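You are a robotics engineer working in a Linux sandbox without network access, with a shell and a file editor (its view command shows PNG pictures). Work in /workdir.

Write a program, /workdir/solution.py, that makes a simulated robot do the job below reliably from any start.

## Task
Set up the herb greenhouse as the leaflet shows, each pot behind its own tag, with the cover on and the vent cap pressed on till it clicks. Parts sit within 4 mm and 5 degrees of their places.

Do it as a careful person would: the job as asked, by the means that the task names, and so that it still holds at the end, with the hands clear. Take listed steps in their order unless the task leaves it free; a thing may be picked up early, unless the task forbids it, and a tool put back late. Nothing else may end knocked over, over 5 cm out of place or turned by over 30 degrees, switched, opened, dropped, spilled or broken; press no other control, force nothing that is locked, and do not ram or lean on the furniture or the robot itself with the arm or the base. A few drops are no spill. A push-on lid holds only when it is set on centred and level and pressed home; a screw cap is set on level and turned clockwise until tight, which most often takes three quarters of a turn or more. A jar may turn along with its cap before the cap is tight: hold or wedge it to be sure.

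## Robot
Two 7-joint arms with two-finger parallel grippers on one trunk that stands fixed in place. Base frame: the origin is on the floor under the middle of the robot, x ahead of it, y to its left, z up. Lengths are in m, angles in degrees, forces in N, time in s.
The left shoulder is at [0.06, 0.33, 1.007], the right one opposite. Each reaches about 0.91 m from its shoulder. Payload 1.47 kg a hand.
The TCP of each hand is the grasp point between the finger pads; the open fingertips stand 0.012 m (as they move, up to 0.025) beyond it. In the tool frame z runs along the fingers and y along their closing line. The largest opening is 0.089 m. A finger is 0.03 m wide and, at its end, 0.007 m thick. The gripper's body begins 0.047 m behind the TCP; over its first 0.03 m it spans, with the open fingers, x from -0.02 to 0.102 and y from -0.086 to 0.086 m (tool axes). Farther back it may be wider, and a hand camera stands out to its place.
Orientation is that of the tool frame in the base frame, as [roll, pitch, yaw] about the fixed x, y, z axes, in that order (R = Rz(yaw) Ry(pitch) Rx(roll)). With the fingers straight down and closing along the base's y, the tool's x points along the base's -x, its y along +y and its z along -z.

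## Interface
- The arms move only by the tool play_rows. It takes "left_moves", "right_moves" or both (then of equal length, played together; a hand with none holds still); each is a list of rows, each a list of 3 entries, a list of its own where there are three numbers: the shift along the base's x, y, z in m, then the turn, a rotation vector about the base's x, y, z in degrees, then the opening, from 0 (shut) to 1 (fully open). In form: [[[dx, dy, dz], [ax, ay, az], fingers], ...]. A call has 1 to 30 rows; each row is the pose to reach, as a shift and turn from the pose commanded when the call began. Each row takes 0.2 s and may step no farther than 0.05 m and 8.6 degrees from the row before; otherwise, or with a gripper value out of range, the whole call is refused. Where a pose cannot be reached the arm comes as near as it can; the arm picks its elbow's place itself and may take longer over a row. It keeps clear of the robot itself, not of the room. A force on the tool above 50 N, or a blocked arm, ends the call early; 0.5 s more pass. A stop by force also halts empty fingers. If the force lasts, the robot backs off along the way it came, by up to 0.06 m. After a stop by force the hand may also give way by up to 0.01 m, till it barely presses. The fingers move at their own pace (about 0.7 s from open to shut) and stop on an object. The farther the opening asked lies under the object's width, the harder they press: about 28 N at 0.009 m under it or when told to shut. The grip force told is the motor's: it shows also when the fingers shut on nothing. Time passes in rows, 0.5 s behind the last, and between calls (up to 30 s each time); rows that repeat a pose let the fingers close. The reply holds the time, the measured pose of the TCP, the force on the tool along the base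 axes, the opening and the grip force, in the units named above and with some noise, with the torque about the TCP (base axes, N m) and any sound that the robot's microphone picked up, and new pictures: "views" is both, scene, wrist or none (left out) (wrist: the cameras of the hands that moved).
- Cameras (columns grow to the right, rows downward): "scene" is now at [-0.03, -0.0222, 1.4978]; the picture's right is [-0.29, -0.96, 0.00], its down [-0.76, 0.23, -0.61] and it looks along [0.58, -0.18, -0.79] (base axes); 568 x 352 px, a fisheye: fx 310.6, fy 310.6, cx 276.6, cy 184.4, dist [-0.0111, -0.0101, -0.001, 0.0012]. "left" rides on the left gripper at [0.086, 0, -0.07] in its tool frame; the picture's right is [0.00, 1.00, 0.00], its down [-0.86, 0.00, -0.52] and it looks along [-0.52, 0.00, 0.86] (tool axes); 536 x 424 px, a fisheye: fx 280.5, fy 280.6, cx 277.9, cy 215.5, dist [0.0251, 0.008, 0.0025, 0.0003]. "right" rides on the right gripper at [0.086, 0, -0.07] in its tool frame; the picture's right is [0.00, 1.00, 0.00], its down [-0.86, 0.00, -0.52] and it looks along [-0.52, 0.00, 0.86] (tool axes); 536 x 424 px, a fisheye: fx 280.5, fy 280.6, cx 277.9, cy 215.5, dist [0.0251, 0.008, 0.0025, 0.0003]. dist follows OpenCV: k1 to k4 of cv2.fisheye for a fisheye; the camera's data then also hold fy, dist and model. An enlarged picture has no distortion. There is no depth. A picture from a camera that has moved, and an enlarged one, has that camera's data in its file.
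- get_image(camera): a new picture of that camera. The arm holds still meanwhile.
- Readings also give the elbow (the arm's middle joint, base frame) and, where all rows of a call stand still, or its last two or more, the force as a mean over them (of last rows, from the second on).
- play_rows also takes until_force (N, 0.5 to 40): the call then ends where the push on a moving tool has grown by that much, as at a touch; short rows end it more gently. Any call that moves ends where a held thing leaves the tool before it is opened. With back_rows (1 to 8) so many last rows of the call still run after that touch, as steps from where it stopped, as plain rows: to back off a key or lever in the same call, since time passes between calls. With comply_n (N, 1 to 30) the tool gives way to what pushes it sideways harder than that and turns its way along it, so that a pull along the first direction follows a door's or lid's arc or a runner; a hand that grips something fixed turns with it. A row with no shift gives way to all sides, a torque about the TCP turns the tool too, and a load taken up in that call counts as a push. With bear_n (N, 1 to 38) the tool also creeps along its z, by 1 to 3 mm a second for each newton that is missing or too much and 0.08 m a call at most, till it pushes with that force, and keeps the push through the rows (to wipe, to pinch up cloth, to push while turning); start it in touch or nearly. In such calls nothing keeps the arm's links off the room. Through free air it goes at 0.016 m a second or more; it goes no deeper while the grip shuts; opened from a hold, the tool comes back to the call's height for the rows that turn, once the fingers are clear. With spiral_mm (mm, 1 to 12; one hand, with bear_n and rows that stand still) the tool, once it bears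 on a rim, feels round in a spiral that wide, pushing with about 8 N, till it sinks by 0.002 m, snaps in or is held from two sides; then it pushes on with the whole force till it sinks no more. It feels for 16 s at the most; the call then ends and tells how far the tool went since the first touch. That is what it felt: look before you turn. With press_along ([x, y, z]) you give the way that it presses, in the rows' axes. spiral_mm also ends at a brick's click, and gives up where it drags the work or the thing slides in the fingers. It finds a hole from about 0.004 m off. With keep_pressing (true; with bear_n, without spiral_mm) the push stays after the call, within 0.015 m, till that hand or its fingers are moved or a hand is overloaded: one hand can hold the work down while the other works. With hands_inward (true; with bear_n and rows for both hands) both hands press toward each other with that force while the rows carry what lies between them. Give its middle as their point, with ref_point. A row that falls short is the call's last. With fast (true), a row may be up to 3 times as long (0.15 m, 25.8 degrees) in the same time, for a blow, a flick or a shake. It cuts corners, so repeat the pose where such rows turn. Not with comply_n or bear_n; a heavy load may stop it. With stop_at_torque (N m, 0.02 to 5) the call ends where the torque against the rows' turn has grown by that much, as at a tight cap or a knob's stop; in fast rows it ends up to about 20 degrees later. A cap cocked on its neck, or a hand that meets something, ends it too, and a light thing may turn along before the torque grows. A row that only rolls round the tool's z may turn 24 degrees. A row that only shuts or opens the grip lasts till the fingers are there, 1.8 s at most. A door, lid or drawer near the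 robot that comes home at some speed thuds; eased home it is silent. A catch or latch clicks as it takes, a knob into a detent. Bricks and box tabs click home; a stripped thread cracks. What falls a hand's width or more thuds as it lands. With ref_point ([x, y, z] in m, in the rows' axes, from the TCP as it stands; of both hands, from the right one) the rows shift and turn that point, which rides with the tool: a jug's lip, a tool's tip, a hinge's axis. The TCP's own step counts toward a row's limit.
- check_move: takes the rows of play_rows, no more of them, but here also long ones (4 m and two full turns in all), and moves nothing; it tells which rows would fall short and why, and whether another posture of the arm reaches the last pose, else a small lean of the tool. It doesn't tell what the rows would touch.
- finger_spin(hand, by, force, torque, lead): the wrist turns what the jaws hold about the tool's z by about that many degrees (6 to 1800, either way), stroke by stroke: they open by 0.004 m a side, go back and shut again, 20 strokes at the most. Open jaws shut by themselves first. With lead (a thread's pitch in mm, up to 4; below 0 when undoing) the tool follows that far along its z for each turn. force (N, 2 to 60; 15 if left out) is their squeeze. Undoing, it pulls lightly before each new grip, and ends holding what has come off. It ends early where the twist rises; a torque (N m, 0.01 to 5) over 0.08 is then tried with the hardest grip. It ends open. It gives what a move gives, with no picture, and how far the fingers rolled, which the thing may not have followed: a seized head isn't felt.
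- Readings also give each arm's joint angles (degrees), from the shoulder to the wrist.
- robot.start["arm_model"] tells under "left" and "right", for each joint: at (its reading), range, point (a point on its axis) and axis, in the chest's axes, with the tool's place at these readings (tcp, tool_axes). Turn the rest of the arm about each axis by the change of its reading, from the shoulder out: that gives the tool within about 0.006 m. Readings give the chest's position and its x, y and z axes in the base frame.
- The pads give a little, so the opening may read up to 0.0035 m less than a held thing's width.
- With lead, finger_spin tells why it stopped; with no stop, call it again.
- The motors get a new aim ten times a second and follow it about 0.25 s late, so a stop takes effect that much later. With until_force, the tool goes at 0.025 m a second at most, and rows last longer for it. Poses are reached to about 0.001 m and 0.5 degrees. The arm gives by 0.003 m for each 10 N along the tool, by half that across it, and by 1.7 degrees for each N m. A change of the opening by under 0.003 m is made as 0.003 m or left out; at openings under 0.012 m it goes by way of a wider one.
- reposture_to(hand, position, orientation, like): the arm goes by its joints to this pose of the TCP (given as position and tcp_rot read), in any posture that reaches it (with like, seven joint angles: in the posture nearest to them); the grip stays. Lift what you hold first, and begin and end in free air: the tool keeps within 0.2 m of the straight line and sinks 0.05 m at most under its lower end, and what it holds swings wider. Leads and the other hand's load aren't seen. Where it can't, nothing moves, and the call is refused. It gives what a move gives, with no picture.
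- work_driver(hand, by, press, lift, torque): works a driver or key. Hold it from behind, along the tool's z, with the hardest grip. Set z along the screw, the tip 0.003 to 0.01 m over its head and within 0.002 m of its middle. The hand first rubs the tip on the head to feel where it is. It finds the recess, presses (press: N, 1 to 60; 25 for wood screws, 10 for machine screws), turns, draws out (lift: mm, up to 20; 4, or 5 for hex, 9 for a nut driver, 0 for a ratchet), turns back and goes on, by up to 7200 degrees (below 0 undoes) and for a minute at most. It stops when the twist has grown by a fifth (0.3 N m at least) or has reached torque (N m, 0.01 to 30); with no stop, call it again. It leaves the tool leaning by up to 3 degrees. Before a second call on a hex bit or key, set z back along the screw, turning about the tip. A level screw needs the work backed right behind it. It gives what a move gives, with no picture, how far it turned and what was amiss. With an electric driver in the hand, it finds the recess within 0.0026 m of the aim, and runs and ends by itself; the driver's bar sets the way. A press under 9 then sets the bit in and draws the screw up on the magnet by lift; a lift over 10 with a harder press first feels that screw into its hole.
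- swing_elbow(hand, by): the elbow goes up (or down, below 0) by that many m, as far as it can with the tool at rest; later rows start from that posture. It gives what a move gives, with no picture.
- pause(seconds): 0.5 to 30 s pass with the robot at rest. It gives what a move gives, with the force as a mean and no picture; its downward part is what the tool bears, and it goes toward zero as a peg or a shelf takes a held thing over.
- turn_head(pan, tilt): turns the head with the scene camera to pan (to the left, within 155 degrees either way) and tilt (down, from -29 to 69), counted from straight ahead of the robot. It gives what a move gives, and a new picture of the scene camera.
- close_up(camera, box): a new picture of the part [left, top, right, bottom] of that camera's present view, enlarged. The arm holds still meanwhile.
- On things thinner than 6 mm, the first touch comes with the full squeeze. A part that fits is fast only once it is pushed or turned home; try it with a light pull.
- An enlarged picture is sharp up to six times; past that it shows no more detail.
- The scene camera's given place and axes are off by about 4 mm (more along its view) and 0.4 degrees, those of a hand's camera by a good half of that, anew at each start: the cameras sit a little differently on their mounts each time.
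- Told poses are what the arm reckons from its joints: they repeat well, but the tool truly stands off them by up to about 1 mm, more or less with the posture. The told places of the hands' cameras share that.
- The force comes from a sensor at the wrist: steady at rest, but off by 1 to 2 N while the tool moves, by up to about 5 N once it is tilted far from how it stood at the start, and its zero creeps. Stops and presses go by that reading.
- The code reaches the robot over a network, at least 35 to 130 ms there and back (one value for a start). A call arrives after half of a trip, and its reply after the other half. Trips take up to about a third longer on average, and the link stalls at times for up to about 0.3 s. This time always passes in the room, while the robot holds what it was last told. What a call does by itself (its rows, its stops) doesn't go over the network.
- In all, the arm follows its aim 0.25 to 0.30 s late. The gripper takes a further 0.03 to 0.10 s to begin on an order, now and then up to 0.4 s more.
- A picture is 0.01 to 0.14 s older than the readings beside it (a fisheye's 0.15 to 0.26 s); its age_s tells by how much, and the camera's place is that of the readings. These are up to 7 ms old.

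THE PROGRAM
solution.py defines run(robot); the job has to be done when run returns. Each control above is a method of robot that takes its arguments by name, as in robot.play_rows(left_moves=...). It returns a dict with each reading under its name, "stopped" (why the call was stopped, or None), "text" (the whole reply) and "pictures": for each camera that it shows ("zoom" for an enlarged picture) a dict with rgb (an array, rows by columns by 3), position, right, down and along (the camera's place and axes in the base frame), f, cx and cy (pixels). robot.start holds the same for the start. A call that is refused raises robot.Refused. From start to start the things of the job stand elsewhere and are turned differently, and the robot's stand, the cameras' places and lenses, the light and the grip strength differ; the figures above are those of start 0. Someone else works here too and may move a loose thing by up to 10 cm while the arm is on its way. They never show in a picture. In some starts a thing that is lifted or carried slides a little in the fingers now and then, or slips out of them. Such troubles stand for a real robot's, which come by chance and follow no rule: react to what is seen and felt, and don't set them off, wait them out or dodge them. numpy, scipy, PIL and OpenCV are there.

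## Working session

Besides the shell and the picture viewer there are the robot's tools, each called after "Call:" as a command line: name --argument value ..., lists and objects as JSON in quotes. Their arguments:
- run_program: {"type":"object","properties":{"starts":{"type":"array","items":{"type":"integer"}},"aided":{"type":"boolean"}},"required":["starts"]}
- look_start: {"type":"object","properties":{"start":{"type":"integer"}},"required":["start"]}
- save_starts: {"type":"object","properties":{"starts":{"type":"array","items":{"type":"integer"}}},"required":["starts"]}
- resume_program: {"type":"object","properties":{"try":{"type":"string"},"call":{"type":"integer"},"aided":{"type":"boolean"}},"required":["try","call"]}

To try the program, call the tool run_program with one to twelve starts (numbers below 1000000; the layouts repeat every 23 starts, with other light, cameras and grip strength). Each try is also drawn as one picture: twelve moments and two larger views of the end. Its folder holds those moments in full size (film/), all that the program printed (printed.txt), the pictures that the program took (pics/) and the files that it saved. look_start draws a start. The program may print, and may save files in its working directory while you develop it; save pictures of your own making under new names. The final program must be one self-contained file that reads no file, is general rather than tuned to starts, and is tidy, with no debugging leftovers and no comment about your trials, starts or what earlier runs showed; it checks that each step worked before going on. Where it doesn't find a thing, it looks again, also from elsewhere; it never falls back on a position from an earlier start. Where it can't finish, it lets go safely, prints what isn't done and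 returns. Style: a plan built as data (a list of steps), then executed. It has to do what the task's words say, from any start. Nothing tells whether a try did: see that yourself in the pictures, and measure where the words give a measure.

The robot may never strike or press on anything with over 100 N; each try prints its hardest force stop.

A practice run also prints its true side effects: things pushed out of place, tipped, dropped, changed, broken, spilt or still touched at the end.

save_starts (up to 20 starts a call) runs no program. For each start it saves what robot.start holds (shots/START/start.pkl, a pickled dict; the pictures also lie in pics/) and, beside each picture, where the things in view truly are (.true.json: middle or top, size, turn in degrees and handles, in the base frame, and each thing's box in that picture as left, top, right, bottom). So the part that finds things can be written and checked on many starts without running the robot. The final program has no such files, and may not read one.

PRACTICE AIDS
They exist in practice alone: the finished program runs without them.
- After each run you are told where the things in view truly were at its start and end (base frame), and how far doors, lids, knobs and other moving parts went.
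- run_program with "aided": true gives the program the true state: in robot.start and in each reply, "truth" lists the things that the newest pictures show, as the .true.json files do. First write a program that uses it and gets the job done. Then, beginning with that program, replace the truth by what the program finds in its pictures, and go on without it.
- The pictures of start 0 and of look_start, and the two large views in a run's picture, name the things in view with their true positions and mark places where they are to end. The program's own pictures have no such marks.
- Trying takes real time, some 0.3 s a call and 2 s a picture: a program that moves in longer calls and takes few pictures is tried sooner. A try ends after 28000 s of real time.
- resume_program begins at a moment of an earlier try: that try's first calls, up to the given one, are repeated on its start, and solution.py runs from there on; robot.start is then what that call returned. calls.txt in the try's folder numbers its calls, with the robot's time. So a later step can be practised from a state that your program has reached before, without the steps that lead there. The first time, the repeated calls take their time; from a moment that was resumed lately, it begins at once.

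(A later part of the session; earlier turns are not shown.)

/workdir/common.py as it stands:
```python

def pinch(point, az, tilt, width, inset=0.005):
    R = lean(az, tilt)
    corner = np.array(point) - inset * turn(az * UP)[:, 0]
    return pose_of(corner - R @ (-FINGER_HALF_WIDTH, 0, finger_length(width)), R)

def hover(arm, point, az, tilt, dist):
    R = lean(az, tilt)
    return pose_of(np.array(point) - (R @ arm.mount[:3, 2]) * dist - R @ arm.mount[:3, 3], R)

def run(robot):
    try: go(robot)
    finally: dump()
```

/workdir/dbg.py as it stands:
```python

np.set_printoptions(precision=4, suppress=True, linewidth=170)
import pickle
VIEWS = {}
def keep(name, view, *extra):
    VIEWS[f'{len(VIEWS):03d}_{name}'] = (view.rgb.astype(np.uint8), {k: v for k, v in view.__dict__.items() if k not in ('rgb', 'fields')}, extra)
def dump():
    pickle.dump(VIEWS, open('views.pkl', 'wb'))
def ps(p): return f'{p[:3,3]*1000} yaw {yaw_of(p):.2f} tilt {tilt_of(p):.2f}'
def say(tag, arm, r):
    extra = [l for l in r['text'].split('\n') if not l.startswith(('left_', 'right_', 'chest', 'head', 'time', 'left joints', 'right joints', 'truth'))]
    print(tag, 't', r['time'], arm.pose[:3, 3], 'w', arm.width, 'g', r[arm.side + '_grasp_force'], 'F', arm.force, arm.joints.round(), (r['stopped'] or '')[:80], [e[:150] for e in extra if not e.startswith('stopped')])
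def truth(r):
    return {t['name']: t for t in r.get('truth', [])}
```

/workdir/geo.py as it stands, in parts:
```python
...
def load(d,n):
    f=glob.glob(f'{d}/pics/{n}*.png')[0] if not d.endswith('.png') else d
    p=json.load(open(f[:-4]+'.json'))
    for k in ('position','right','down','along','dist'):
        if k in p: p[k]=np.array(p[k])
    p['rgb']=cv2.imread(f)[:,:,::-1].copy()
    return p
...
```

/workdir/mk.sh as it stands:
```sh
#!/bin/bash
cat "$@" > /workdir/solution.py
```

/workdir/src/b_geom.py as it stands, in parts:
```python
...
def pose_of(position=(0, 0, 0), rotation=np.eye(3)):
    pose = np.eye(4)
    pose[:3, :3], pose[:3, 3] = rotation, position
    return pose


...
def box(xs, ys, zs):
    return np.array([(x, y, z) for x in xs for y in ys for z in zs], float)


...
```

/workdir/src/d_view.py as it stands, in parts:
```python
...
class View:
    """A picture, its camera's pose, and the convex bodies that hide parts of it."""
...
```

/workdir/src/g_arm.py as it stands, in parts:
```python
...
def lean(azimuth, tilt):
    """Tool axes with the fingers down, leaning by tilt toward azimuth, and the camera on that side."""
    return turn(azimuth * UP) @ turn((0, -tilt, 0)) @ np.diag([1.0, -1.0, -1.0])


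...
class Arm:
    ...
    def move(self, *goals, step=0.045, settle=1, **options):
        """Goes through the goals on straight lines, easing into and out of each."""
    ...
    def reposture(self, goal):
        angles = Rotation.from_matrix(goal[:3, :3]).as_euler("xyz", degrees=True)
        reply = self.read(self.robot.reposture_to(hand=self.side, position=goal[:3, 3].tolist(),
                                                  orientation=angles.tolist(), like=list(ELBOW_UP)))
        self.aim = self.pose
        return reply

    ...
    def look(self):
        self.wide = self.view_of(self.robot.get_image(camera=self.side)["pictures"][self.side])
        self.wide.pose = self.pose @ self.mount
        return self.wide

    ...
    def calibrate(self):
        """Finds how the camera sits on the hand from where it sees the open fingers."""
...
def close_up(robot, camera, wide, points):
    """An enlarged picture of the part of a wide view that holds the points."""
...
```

```bash
cd /workdir; cat e4.py e5.py e6.py e7.py e8.py e9.py; python3 - <<'E'
import json,glob
for f in sorted(glob.glob('shots/0/pics/*.true.json')):
    print(f); 
    for t in json.load(open(f)) if isinstance(json.load(open(f)),list) else json.load(open(f)).get('things',[]): print('  ',t)
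E
```

```text
def pinch(point, az, tilt, width, inset=0.005):
    """tool pose with the fingertips' low corner at the height of point, inset nearer than it"""
    R = lean(az, tilt)
    corner = np.array(point) - inset * turn(az * UP)[:, 0]
    return pose_of(corner - R @ (-FINGER_HALF_WIDTH, 0, finger_length(width)), R)

def hover(arm, point, az, tilt, dist):
    R = lean(az, tilt)
    return pose_of(np.array(point) - (R @ arm.mount[:3, 2]) * dist - R @ arm.mount[:3, 3], R)

def run(robot):
    try: go(robot)
    finally: dump()

def go(robot):
    L, R = Arm(robot, 'left'), Arm(robot, 'right')
    say('rp', R, R.reposture(pose_of([0.5, -0.42, 1.02], lean(0, 15))))
    say('rp', L, L.reposture(pose_of([0.5, 0.48, 1.02], lean(0, 15))))
    T = truth(robot.turn_head(pan=0, tilt=44))
    tp = lambda n, z, dy=90: upright(T[n]['centre'][:2] + [z], T[n]['yaw'] + dy)
    trough, deck = tp('herb trough', .74), tp('pot deck', .766)
    say('hov', R, R.move(hover(R, trough[:3, 3] + [-.02, -.03, .06], 15, 32, 0.24), settle=3))
    print(R.calibrate(), R.mount[:3, 3])
    v = R.look(); f = fit([v], trough, trough_outlines(), [.01, .01, .005, 0, 0, 3], (.008, .004, .002, .001)); trough = f.pose; keep('trough', v, f.pose)
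    print('trough', ps(f.pose), f[1:])
    say('hov', R, R.move(hover(R, deck[:3, 3], yaw_of(deck), 25, 0.24), settle=3))
    v = R.look(); f = fit([v], deck, deck_outlines(), [.01, .01, .005, 0, 0, 3], (.008, .004, .002, .001)); deck = f.pose; keep('deck', v, f.pose)
    print('deck', ps(f.pose), f[1:])
    g = pinch(place(deck, (SLOT_X, 0, 0.001)), yaw_of(deck), 25, 0.024, 0.003)
    R.opening = 0.04
    say('above', R, R.move(shifted(g, 0.05 * UP), settle=2))
    keep('deck_above', R.look(), deck)
    say('down', R, R.move(g, until_force=4))
    say('shut', R, R.grip(0))
    keep('deck_shut', R.look(), deck)
    say('lift', R, R.move(shifted(R.pose, 0.06 * UP), step=0.02, settle=3))
    v = R.look(); f = fit([v], shifted(deck, 0.06 * UP), deck_outlines(), [.005] * 3 + [3] * 3, (.008, .004, .002, .001)); keep('deck_held', v, f.pose)
    print('held', ps(f.pose), f[1:])
    held = np.linalg.inv(R.pose) @ f.pose
    seat = trough @ pose_of(DECK_SEAT * UP)
    say('carry', R, R.move(shifted(seat, 0.03 * UP) @ np.linalg.inv(held), step=0.03, settle=3))
    v = R.look(); f = fit([v], R.pose @ held, deck_outlines(), [.005] * 3 + [3] * 3, (.008, .004, .002, .001)); keep('deck_over', v, f.pose)
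    print('held', ps(f.pose), f[1:])
    held = np.linalg.inv(R.pose) @ f.pose
    say('lower', R, R.move(shifted(seat, -0.012 * UP) @ np.linalg.inv(held), until_force=4))
    print(ps(R.pose @ held), ps(seat))
    say('open', R, R.grip(0.036))
    say('up', R, R.move(shifted(R.pose, 0.04 * UP), hover(R, trough[:3, 3] + [-.02, -.03, .06], 15, 32, 0.2), settle=3))
    v = R.look(); f = fit([v], seat, deck_outlines()[:-1], [.005] * 3 + [1] * 3, (.008, .004, .002, .001)); keep('deck_in', v, f.pose)
    print('in', ps(np.linalg.inv(trough) @ f.pose), f[1:])
    say('park', R, R.move(pose_of([0.5, -0.42, 1.02], lean(0, 15))))
    # left arm
    say('hov', L, L.move(hover(L, trough[:3, 3] + [-.02, .03, .06], -15, 32, 0.22), settle=3))
    print(L.calibrate(), L.mount[:3, 3])
    v = L.look(); f = fit([v], f.pose, deck_outlines()[:-1], [.005] * 3 + [0, 0, 1], (.008, .004, .002, .001)); keep('deck_in', v, f.pose); deck = f.pose
    print('in', ps(f.pose), f[1:])
    az = yaw_of(deck)
    for name, colour, y in (('basil', 'red', PITCH), ('chives', 'blue', 0), ('sage', 'yellow', -PITCH)):
        pot = tp(name + ' pot', .75)
        g = pinch(place(pot, (0, 0, POT_COLLAR - 0.005)), -20, 30, 0.054, 0.006)
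        L.opening = 0.074
        say('above', L, L.move(shifted(g, 0.07 * UP), settle=3))
        v = L.look(); f = fit([v], pot, pot_outlines(colour), [.01, .01, .002, 0, 0, 0], (.006, .003, .002, .001)); pot = f.pose; keep('pot', v, f.pose, colour)
        print('pot', ps(f.pose), f[1:])
        g = pinch(place(pot, (0, 0, POT_COLLAR - 0.005)), -20, 30, 0.054, 0.006)
        say('down', L, L.move(shifted(g, 0.03 * UP), g, step=0.02))
        say('shut', L, L.grip(0.04))
        held = np.linalg.inv(L.pose) @ upright(pot[:3, 3], 35)
        say('lift', L, L.move(shifted(L.pose, 0.10 * UP), step=0.03, settle=3))
        v = L.look(); f = fit([v], L.pose @ held, pot_outlines(colour), [.003] * 3 + [3, 3, 0], (.004, .002, .001)); keep('pot_held', v, f.pose, colour)
        print('held', ps(f.pose), ps(L.pose @ held), f[1:])
        seat = deck @ pose_of((HOLE_X, y, -POT_COLLAR))
        say('carry', L, L.move(shifted(seat, 0.095 * UP) @ np.linalg.inv(held), shifted(seat, 0.02 * UP) @ np.linalg.inv(held), step=0.03, settle=3))
        keep('pot_over', L.look(), L.pose @ held, colour)
        say('lower', L, L.move(shifted(seat, 0.006 * UP) @ np.linalg.inv(held), until_force=3))
        print(ps(L.pose @ held), ps(seat))
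        say('open', L, L.grip(0.061))
        say('up', L, L.move(shifted(L.pose, 0.07 * UP), step=0.02, settle=3))
        v = L.look(); f = fit([v], seat, pot_outlines(colour)[:1], [.003] * 3 + [0, 0, 0], (.004, .002, .001)); keep('pot_in', v, f.pose, colour)
        print('in', ps(np.linalg.inv(seat) @ f.pose), f[1:])
    say('park', L, L.move(pose_of([0.55, 0.40, 1.0], lean(0, 15))))

def go(robot):
    L, R = Arm(robot, 'left'), Arm(robot, 'right')
    T = truth(robot.turn_head(pan=0, tilt=44))
    tp = lambda n, z, dy=90: upright(T[n]['centre'][:2] + [z], T[n]['yaw'] + dy)
    L.opening = FULL_OPENING
    deck = tp('pot deck', .7933)
    say('hov', L, L.move(hover(L, deck[:3, 3] + [-.02, .03, .01], -15, 32, 0.24), settle=3))
    print(L.calibrate(), L.mount[:3, 3])
    v = L.look(); f = fit([v], deck, slot_outlines(), [.005] * 3 + [0, 0, 1], (.004, .002, .001)); keep('slot_in', v, f.pose); deck = f.pose
    print('in', ps(f.pose), f[1:])
    name, colour, y = 'basil', 'red', PITCH
    tag = tp(name + ' tag', .75)
    L.opening = 0.056
    for az, tilt, dist in ((0, 30, 0.2), (0, 15, 0.2), (40, 30, 0.2)):
        say('hov', L, L.move(hover(L, tag[:3, 3] + [0, 0, 0.04], az, tilt, dist), settle=3))
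        v = L.look(); keep('tag_w', v, tag, colour)
        z = L.zoom(place(tag, box((-.025, .025), (-.025, .025), (0, .05)))); keep('tag_z', z, tag, colour)
    g = pinch(place(tag, (0, 0, TAG_NECK - 0.001)), yaw_of(tag), 25, TAG_WIDTH, 0.005)
    say('above', L, L.move(shifted(g, 0.04 * UP), settle=3))
    v = L.look(); keep('tag_w', v, tag, colour)
    z = L.zoom(place(tag, box((-.025, .025), (-.025, .025), (0, .05)))); keep('tag_z', z, tag, colour)
    say('down', L, L.move(g, until_force=3))
    z = L.zoom(place(tag, box((-.025, .025), (-.025, .025), (0, .05)))); keep('tag_z', z, tag, colour)
    say('shut', L, L.grip(0.03))
    held = np.linalg.inv(L.pose) @ tag
    z = L.zoom(place(tag, box((-.025, .025), (-.025, .025), (0, .05)))); keep('tag_z', z, tag, colour)
    say('lift', L, L.move(shifted(L.pose, 0.06 * UP), step=0.02, settle=3))
    tag = L.pose @ held
    v = L.look(); keep('tag_w', v, tag, colour)
    z = L.zoom(place(tag, box((-.025, .025), (-.025, .025), (0, .05)))); keep('tag_z', z, tag, colour)
    over = deck @ pose_of((SLOT_X, y, SOCKET_TOP + 0.01))
    say('carry', L, L.move(shifted(over, 0.06 * UP) @ np.linalg.inv(held), over @ np.linalg.inv(held), step=0.03, settle=3))
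    tag = L.pose @ held
    v = L.look(); keep('tag_w', v, tag, colour)
    z = L.zoom(place(tag, box((-.025, .025), (-.025, .025), (-.01, .05)))); keep('tag_z', z, tag, colour)
    robot.get_image(camera='scene')

def go(robot):
    L = Arm(robot, 'left')
    L.opening = 0.05
    L.move(shifted(L.pose, 0.02 * UP), settle=3)
    p0 = L.pose.copy(); c = np.zeros(3)
    def step(d, n=1, hold=1, **k):
        nonlocal c
        rows = [[(np.array(d) / 1000 * (i + 1) / n).tolist(), [0, 0, 0], 0.56] for i in range(n)]
        r = L.read(robot.play_rows(left_moves=rows + [rows[-1]] * hold, **k)); c = c + d
        print(r['time'], 'cmd', c, 'err', ((L.pose[:3, 3] - p0[:3, 3]) * 1000 - c).round(2), turn_vector(L.pose[:3, :3] @ p0[:3, :3].T).round(2), L.joints)
    for i in range(3): step([0, 0, 0])
    for i in range(8): step([0.3, 0, 0])
    for i in range(8): step([-0.3, 0, 0])
    for i in range(3): step([0, 0, 0], hold=5)
    for i in range(3):
        step([0, 0, 20], 5); step([0, 0, -10], 5); step([0, 0, -5], 5); step([0, 0, -5], 5, until_force=3); step([0, 0, 0], hold=5)

def go(robot):
    L, R = Arm(robot, 'left'), Arm(robot, 'right')
    say('park', L, L.move(pose_of([0.55, 0.42, 1.0], lean(0, 15))))
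    T = truth(robot.turn_head(pan=0, tilt=44))
    tp = lambda n, z, dy=90: upright(T[n]['centre'][:2] + [z], T[n]['yaw'] + dy)
    trough, cover = tp('herb trough', .74), tp('clear cover', .75)
    R.opening = FULL_OPENING
    say('hov', R, R.move(hover(R, trough[:3, 3] + [-.02, -.03, .06], 15, 32, 0.24), settle=3))
    print(R.calibrate(), R.mount[:3, 3])
    v = R.look(); f = fit([v], trough, trough_outlines(), [.01, .01, .005, 0, 0, 3], (.008, .004, .002, .001)); trough = f.pose; keep('trough', v, f.pose)
    print('trough', ps(f.pose), f[1:])
    for az, tilt, dist in ((90, 30, 0.22), (45, 30, 0.2), (0, 30, 0.2), (0, 15, 0.2), (-40, 28, 0.2)):
        say('hov', R, R.move(hover(R, place(cover, (0, 0, NECK_TOP)), az, tilt, dist), settle=3))
        v = R.look(); keep('cover_w', v, cover)
        keep('cover_z', R.zoom(place(cover, box((-.03, .03), (-.03, .03), (0.07, .1)))), cover)
    f = fit([v], cover, neck_outlines(), [.005, .005, 0, 0, 0, 0], (.004, .002, .001)); cover = f.pose; print(ps(cover), f[1:])
    g = pinch(place(cover, (0, 0, COVER_SIZE[2] + 0.003)), -40, 28, 0.028, 0.004)
    R.opening = 0.05
    say('above', R, R.move(shifted(g, 0.04 * UP), settle=2))
    say('down', R, R.move(g, until_force=3))
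    say('shut', R, R.grip(0))
    keep('cover_w', R.look(), cover)
    held = np.linalg.inv(R.pose) @ cover
    say('lift', R, R.move(shifted(R.pose, 0.11 * UP), step=0.02, settle=3))
    keep('cover_w', R.look(), R.pose @ held)
    seat = trough @ pose_of(0.054 * UP, turn(180 * UP))
    r = R.move(shifted(seat, 0.065 * UP) @ np.linalg.inv(held), step=0.03, settle=3, views='both'); say('carry', R, r)
    print(truth(r)['clear cover'], ps(R.pose @ held))
    keep('cover_w', R.look(), R.pose @ held)
    r = R.move(shifted(seat, 0.015 * UP) @ np.linalg.inv(held), until_force=3, views='both'); say('lower', R, r)
    keep('cover_w', R.look(), R.pose @ held)
    r = R.move(shifted(seat, -0.01 * UP) @ np.linalg.inv(held), step=0.004, until_force=5, views='both'); say('lower', R, r)
    print(truth(r)['clear cover'], ps(R.pose @ held))
    say('open', R, R.grip(0.05))
    r = R.move(shifted(R.pose, 0.05 * UP), step=0.02, settle=3, views='both'); print(truth(r)['clear cover'], truth(r)['herb trough'])
    keep('cover_w', R.look(), seat)
    say('park', R, R.move(pose_of([0.5, -0.42, 1.02], lean(0, 15))))

def go(robot):
    L, R = Arm(robot, 'left'), Arm(robot, 'right')
    L.mount = pose_of([0.0844, -0.0015, -0.0715], CAMERA_MOUNT[:3, :3])
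    R.mount = pose_of([0.0857, -0.0012, -0.0723], CAMERA_MOUNT[:3, :3])
    R.opening = 0
    trough = upright([0.7248, 0.005, 0.7392], -6.05)
    seat = trough @ pose_of(0.054 * UP, turn(180 * UP))
    v = R.look(); f = fit([v], shifted(seat, 0.065 * UP), cover_outlines(), [.002,.002,.003,1,1,2], (.005,.003,.002,.001)); keep('cover_w', v, f.pose)
    print(ps(f.pose), f[1:])
    held = np.linalg.inv(R.pose) @ f.pose
    r = R.move(shifted(seat, 0.02 * UP) @ np.linalg.inv(held), until_force=3, views='both'); say('lower', R, r)
    v = R.look(); f = fit([v], R.pose @ held, cover_outlines(), [.002,.002,.002,1,1,2], (.004,.002,.001)); keep('cover_w', v, f.pose)
    print(ps(f.pose), f[1:]); print(truth(r)['clear cover'])
    r = R.move(shifted(seat, -0.01 * UP) @ np.linalg.inv(held), step=0.004, until_force=5, views='both'); say('lower', R, r)
    print(truth(r)['clear cover'], ps(R.pose @ held))
    say('open', R, R.grip(0.05))
    r = R.move(shifted(R.pose, 0.05 * UP), step=0.02, settle=3, views='both'); print(truth(r)['clear cover'], truth(r)['herb trough'])
    v = R.look(); f = fit([v], seat, roof_outlines(), [.003,.003,.005,2,2,3], (.008, .004,.002,.001)); keep('cover_w', v, f.pose)
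    print(ps(f.pose), f[1:])
    say('park', R, R.move(pose_of([0.5, -0.42, 1.02], lean(0, 15))))
    cap = upright([0.575, 0.34, 0.749])
    L.opening = 0.06
    g = pinch(place(cap, (0, 0, 0.002)), 0, 15, 0.037, 0.009)
    say('above', L, L.move(shifted(g, 0.07 * UP), settle=3))
    v = L.look(); f = fit([v], cap, cap_outlines(), [.005, .005, .001, 0, 0, 0], (.004, .002, .001)); keep('cap', v, f.pose); cap = f.pose
    keep('cap_z', L.zoom(place(cap, box((-.025, .025), (-.025, .025), (0, .02)))), cap)
    print(ps(f.pose), f[1:])
    g = pinch(place(cap, (0, 0, 0.0015)), 0, 20, 0.037, 0.009)
    say('down', L, L.move(shifted(g, 0.02 * UP), g, until_force=3))
    say('shut', L, L.grip(0))
    held = np.linalg.inv(L.pose) @ cap
    say('lift', L, L.move(shifted(L.pose, 0.17 * UP), step=0.03, settle=3))
    top = seat @ pose_of(NECK_TOP * UP, turn(180 * UP))
    say('carry', L, L.move(shifted(top, 0.025 * UP) @ np.linalg.inv(held), step=0.03, settle=3))
    v = L.look(); f = fit([v], L.pose @ held, cap_outlines(), [.003, .003, .002, 3, 3, 0], (.004, .002, .001)); keep('cap', v, f.pose)
    print(ps(f.pose), ps(L.pose @ held), f[1:])
    keep('cap_z', L.zoom(place(f.pose, box((-.025, .025), (-.025, .025), (-.04, .02)))), f.pose)
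    say('aside', L, L.move(shifted(top, [-0.04, 0, 0.01]) @ np.linalg.inv(held), step=0.03, settle=3))
    v = L.look(); f = fit([v], seat, neck_outlines(), [.003,.003,.001,0,0,0], (.004,.002,.001)); keep('neck', v, f.pose)
    print(ps(f.pose), f[1:])
    keep('neck_z', L.zoom(place(top, box((-.025, .025), (-.025, .025), (-.02, .0)))), f.pose)

    top = f.pose @ pose_of(NECK_TOP * UP, turn(180 * UP))
    v = L.zoom(place(L.pose @ held, cylinder(0.025, 0, 0.014)))
    f = fit([v], L.pose @ held, cap_outlines(), [.003, .003, .001, 0, 0, 0], (.004, .002, .001, .0005)); keep('cap', v, f.pose)
    print('cap', ps(f.pose), ps(L.pose @ held), f[1:]); held = np.linalg.inv(L.pose) @ f.pose
    r = L.move(shifted(top, 0.006 * UP) @ np.linalg.inv(held), step=0.02, settle=3, views='both'); say('over', L, r)
    print(truth(r)['vent cap'], truth(r)['clear cover'])
    for F in (3, 6, 10, 10, 10):
        r = L.move(shifted(L.aim, -0.02 * UP), step=0.002, until_force=F, views='both'); say('press', L, r)
        print(truth(r)['vent cap'], truth(r)['clear cover'], ps(np.linalg.inv(top) @ L.pose @ held))
        print(r['text'])
        if 'click' in r['text']: break

def go(robot):
    L, R = Arm(robot, 'left'), Arm(robot, 'right')
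    L.mount = pose_of([0.0844, -0.0015, -0.0715], CAMERA_MOUNT[:3, :3])
    L.opening = 0
    say('open', L, L.grip(0.05))
    r = L.move(shifted(L.pose, 0.04 * UP), step=0.02, settle=3, views='both'); print(truth(r)['vent cap'], truth(r)['clear cover'])
    v = L.look(); f = fit([v], upright([.726, .006, .883]), cap_outlines(), [.003, .003, .001, 0, 0, 0], (.004, .002, .001)); keep('cap', v, f.pose); print(ps(f.pose), f[1:])
    L.grip(0)
    g = pinch(place(f.pose, (0, 0, CAP_HEIGHT)), -6, 18, 0, 0.001)
    say('over', L, L.move(shifted(g, 0.01 * UP), step=0.02, settle=2))
    say('touch', L, L.move(shifted(g, -0.006 * UP), until_force=3))
    print(g[:3, 3])
    keep('x', L.look())
    total = np.zeros(3); rest = L.force.copy()
    for i in range(20):
        F = L.force - rest
        way = np.append(0.0004 * F[:2], -0.003); total += way
        r = L.read(robot.play_rows(left_moves=[[(way * k / 2).tolist(), [0, 0, 0], 0] for k in (1, 2, 2)])); say('press', L, r); print(total)
        if r.get('heard') or r['stopped'] or L.force[2] > 44: break
    keep('x', L.look())
    r = L.read(robot.play_rows(left_moves=[[(-total * k / 6).tolist(), [0, 0, 0], 0] for k in (1, 2, 3, 4, 5, 6, 6)])); say('ease', L, r)
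    L.aim = L.pose
    r = L.move(shifted(L.pose, 0.04 * UP), step=0.02, settle=3, views='both'); say('up', L, r); print(truth(r)['vent cap'], truth(r)['clear cover'], truth(r)['herb trough'])
    keep('x', L.look())
shots/0/pics/000_left.true.json
   {'name': 'herb trough', 'centre': [0.725, 0.005, 0.771], 'size': [0.28, 0.12, 0.062], 'yaw': -96.0, 'tilt': 0, 'foot_top_z': [0.74, 0.802], 'box': [-1, 261, 102, 330]}
   {'name': 'pot deck', 'centre': [0.669, -0.237, 0.777], 'size': [0.266, 0.106, 0.03], 'yaw': 2.0, 'tilt': 0, 'foot_top_z': [0.762, 0.792], 'box': [-40, 231, 15, 307]}
   {'name': 'basil pot', 'centre': [0.675, 0.24, 0.789], 'size': [0.054, 0.054, 0.078], 'yaw': -90.0, 'tilt': 0, 'foot_top_z': [0.75, 0.827], 'box': [90, 276, 121, 313]}
   {'name': 'basil tag', 'centre': [0.766, 0.34, 0.775], 'size': [0.036, 0.003, 0.05], 'yaw': -90.0, 'tilt': 1, 'foot_top_z': [0.75, 0.8]}
   {'name': 'chives pot', 'centre': [0.765, 0.24, 0.789], 'size': [0.054, 0.054, 0.078], 'yaw': -40.0, 'tilt': 0, 'foot_top_z': [0.75, 0.827], 'box': [105, 303, 130, 337]}
   {'name': 'chives tag', 'centre': [0.636, 0.34, 0.775], 'size': [0.036, 0.003, 0.05], 'yaw': -90.0, 'tilt': 1, 'foot_top_z': [0.75, 0.8], 'box': [129, 281, 142, 292]}
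   {'name': 'sage pot', 'centre': [0.565, 0.239, 0.789], 'size': [0.054, 0.054, 0.078], 'yaw': -156.0, 'tilt': 0, 'foot_top_z': [0.75, 0.827], 'box': [71, 239, 104, 276]}
   {'name': 'sage tag', 'centre': [0.701, 0.34, 0.775], 'size': [0.036, 0.003, 0.05], 'yaw': -90.0, 'tilt': 1, 'foot_top_z': [0.75, 0.8]}
   {'name': 'clear cover', 'centre': [0.675, -0.368, 0.798], 'size': [0.265, 0.105, 0.097], 'yaw': 2.0, 'tilt': 0, 'foot_top_z': [0.75, 0.847], 'box': [-57, 229, 3, 316]}
   {'name': 'vent cap', 'centre': [0.575, 0.34, 0.757], 'size': [0.037, 0.037, 0.014], 'yaw': -90.0, 'tilt': 0, 'foot_top_z': [0.75, 0.764], 'box': [126, 245, 145, 264]}
   {'name': 'right herb greenhouse board', 'centre': [0.672, -0.302, 0.751], 'size': [0.25, 0.3, 0.022], 'yaw': -88.0, 'tilt': 0, 'foot_top_z': [0.74, 0.762], 'box': [-55, 222, 11, 301]}
shots/0/pics/000_right.true.json
   {'name': 'herb trough', 'centre': [0.725, 0.005, 0.771], 'size': [0.28, 0.12, 0.062], 'yaw': -96.0, 'tilt': 0, 'foot_top_z': [0.74, 0.802], 'box': [275, 260, 450, 346]}
   {'name': 'pot deck', 'centre': [0.669, -0.237, 0.777], 'size': [0.266, 0.106, 0.03], 'yaw': 2.0, 'tilt': 0, 'foot_top_z': [0.762, 0.792], 'box': [160, 208, 255, 341]}
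   {'name': 'basil pot', 'centre': [0.675, 0.24, 0.789], 'size': [0.054, 0.054, 0.078], 'yaw': -90.0, 'tilt': 0, 'foot_top_z': [0.75, 0.827], 'box': [465, 260, 504, 306]}
   {'name': 'basil tag', 'centre': [0.766, 0.34, 0.775], 'size': [0.036, 0.003, 0.05], 'yaw': -90.0, 'tilt': 1, 'foot_top_z': [0.75, 0.8], 'box': [491, 302, 510, 317]}
   {'name': 'chives pot', 'centre': [0.765, 0.24, 0.789], 'size': [0.054, 0.054, 0.078], 'yaw': -40.0, 'tilt': 0, 'foot_top_z': [0.75, 0.827], 'box': [446, 294, 484, 339]}
   {'name': 'chives tag', 'centre': [0.636, 0.34, 0.775], 'size': [0.036, 0.003, 0.05], 'yaw': -90.0, 'tilt': 1, 'foot_top_z': [0.75, 0.8], 'box': [519, 257, 539, 270]}
   {'name': 'sage pot', 'centre': [0.565, 0.239, 0.789], 'size': [0.054, 0.054, 0.078], 'yaw': -156.0, 'tilt': 0, 'foot_top_z': [0.75, 0.827], 'box': [488, 212, 528, 255]}
   {'name': 'sage tag', 'centre': [0.701, 0.34, 0.775], 'size': [0.036, 0.003, 0.05], 'yaw': -90.0, 'tilt': 1, 'foot_top_z': [0.75, 0.8], 'box': [504, 281, 524, 295]}
   {'name': 'clear cover', 'centre': [0.675, -0.368, 0.798], 'size': [0.265, 0.105, 0.097], 'yaw': 2.0, 'tilt': 0, 'foot_top_z': [0.75, 0.847], 'box': [67, 208, 192, 357]}
   {'name': 'vent cap', 'centre': [0.575, 0.34, 0.757], 'size': [0.037, 0.037, 0.014], 'yaw': -90.0, 'tilt': 0, 'foot_top_z': [0.75, 0.764], 'box': [525, 217, 542, 237]}
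   {'name': 'right herb greenhouse board', 'centre': [0.672, -0.302, 0.751], 'size': [0.25, 0.3, 0.022], 'yaw': -88.0, 'tilt': 0, 'foot_top_z': [0.74, 0.762], 'box': [87, 189, 260, 333]}
shots/0/pics/000_scene.true.json
   {'name': 'herb trough', 'centre': [0.725, 0.005, 0.771], 'size': [0.28, 0.12, 0.062], 'yaw': -96.0, 'tilt': 0, 'foot_top_z': [0.74, 0.802], 'box': [158, 123, 247, 171]}
   {'name': 'pot deck', 'centre': [0.669, -0.237, 0.777], 'size': [0.266, 0.106, 0.03], 'yaw': 2.0, 'tilt': 0, 'foot_top_z': [0.762, 0.792], 'box': [257, 134, 307, 176]}
   {'name': 'basil pot', 'centre': [0.675, 0.24, 0.789], 'size': [0.054, 0.054, 0.078], 'yaw': -90.0, 'tilt': 0, 'foot_top_z': [0.75, 0.827], 'box': [124, 161, 143, 182]}
   {'name': 'basil tag', 'centre': [0.766, 0.34, 0.775], 'size': [0.036, 0.003, 0.05], 'yaw': -90.0, 'tilt': 1, 'foot_top_z': [0.75, 0.8], 'box': [103, 154, 114, 162]}
   {'name': 'chives pot', 'centre': [0.765, 0.24, 0.789], 'size': [0.054, 0.054, 0.078], 'yaw': -40.0, 'tilt': 0, 'foot_top_z': [0.75, 0.827], 'box': [126, 142, 143, 163]}
   {'name': 'chives tag', 'centre': [0.636, 0.34, 0.775], 'size': [0.036, 0.003, 0.05], 'yaw': -90.0, 'tilt': 1, 'foot_top_z': [0.75, 0.8], 'box': [100, 183, 113, 192]}
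   {'name': 'sage pot', 'centre': [0.565, 0.239, 0.789], 'size': [0.054, 0.054, 0.078], 'yaw': -156.0, 'tilt': 0, 'foot_top_z': [0.75, 0.827], 'box': [124, 187, 144, 210]}
   {'name': 'sage tag', 'centre': [0.701, 0.34, 0.775], 'size': [0.036, 0.003, 0.05], 'yaw': -90.0, 'tilt': 1, 'foot_top_z': [0.75, 0.8], 'box': [101, 168, 113, 177]}
   {'name': 'clear cover', 'centre': [0.675, -0.368, 0.798], 'size': [0.265, 0.105, 0.097], 'yaw': 2.0, 'tilt': 0, 'foot_top_z': [0.75, 0.847], 'box': [286, 95, 346, 167]}
   {'name': 'vent cap', 'centre': [0.575, 0.34, 0.757], 'size': [0.037, 0.037, 0.014], 'yaw': -90.0, 'tilt': 0, 'foot_top_z': [0.75, 0.764], 'box': [103, 202, 115, 214]}
   {'name': 'right herb greenhouse board', 'centre': [0.672, -0.302, 0.751], 'size': [0.25, 0.3, 0.022], 'yaw': -88.0, 'tilt': 0, 'foot_top_z': [0.74, 0.762], 'box': [254, 108, 346, 184]}
```

View /workdir/start0/pics/000_scene.png

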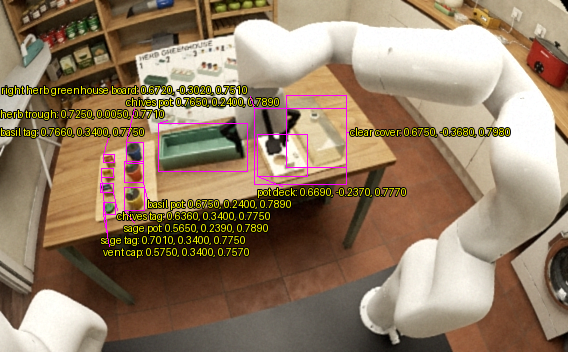

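```bash
cd /workdir; cat > e10.py <<'E'

def go(robot):
    import sys
    sys.stdout = open('log.txt', 'w')
    L, R = Arm(robot, 'left'), Arm(robot, 'right')
    say('rp', R, R.reposture(pose_of([0.45, -0.52, 1.05], lean(0, 10))))
    say('rp', L, L.reposture(pose_of([0.45, 0.55, 1.05], lean(0, 10))))
    r = robot.turn_head(pan=0, tilt=44); T = truth(r)
    wide = View(r['pictures']['scene']); keep('scene', wide, dict(T))
    for y in (0.32, 0.0, -0.32):
        keep('scenez', View(close_up(robot, 'scene', wide, box((0.5, 0.88), (y - 0.22, y + 0.22), (0.74, 0.8)))), dict(T))
    keep('leaflet', View(close_up(robot, 'scene', wide, np.array([0.975, T['herb trough']['centre'][1] - 0.03, 0.87]) + box((-.05, .05), (-.24, .24), (-.14, .14)))), dict(T))
    def visit(A, name, az, tilt, dist, z):
        if name not in T: return print('no', name)
        r = A.move(hover(A, T[name]['centre'][:2] + [z], az, tilt, dist), settle=3, views='wrist'); say(name, A, r)
        for k, t in truth(r).items():
            if k in T and np.abs(np.subtract(t['centre'], T[k]['centre'])).max() > 0.002: print('MOVED', k, T[k], t)
            T[k] = t
        if name == 'herb trough': print(A.calibrate(), A.mount[:3, 3])
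        keep(A.side + '_' + name, A.look(), dict(T))
    visit(R, 'herb trough', 20, 32, 0.26, 0.8)
    visit(R, 'pot deck', 30, 25, 0.26, 0.766)
    visit(R, 'clear cover', -20, 25, 0.2, 0.847)
    R.move(pose_of([0.45, -0.52, 1.05], lean(0, 10)))
    visit(L, 'herb trough', -20, 32, 0.26, 0.8)
    for n in ('chives pot', 'basil pot', 'sage pot', 'basil tag', 'sage tag', 'chives tag', 'vent cap'):
        visit(L, n, -10, 20, 0.2, 0.8)
    sys.stdout.flush()
E
./mk.sh src/*.py dbg.py common.py e10.py
```

```text
(no output)
```

Call:
run_program --starts '[23]' --aided true

```text
start 23: the program ran to its end; ended at 44 s after 32 calls; force stops 0; side effects: none; picture: runs/018_start23/film.png
truly, at the start (base frame, m): herb trough middle [0.725, 0.005, 0.771], turned -96.0 degrees; pot deck middle [0.669, -0.237, 0.777], turned 2.0 degrees; basil pot middle [0.675, 0.24, 0.789], turned -90.0 degrees; basil tag middle [0.766, 0.34, 0.775], turned -90.0 degrees; chives pot middle [0.765, 0.24, 0.789], turned -40.0 degrees; chives tag middle [0.636, 0.34, 0.775], turned -90.0 degrees; sage pot middle [0.565, 0.239, 0.789], turned -156.0 degrees; sage tag middle [0.701, 0.34, 0.775], turned -90.0 degrees; clear cover middle [0.675, -0.368, 0.798], turned 2.0 degrees; vent cap middle [0.575, 0.34, 0.757], turned -90.0 degrees; right herb greenhouse board middle [0.672, -0.302, 0.751], turned -88.0 degrees
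truly, at the end (base frame, m): herb trough middle [0.725, 0.005, 0.771], turned -96.0 degrees; pot deck middle [0.669, -0.237, 0.777], turned 2.0 degrees; basil pot middle [0.675, 0.24, 0.789], turned -90.0 degrees; basil tag middle [0.766, 0.34, 0.775], turned -90.0 degrees; chives pot middle [0.765, 0.24, 0.789], turned -40.0 degrees; chives tag middle [0.636, 0.34, 0.775], turned -90.0 degrees; sage pot middle [0.565, 0.239, 0.789], turned -156.0 degrees; sage tag middle [0.701, 0.34, 0.775], turned -90.0 degrees; clear cover middle [0.675, -0.368, 0.798], turned 2.0 degrees; vent cap middle [0.575, 0.34, 0.757], turned -90.0 degrees; left herb greenhouse board middle [0.69, 0.285, 0.758], turned -90.0 degrees; right herb greenhouse board middle [0.672, -0.302, 0.751], turned -88.0 degrees
```

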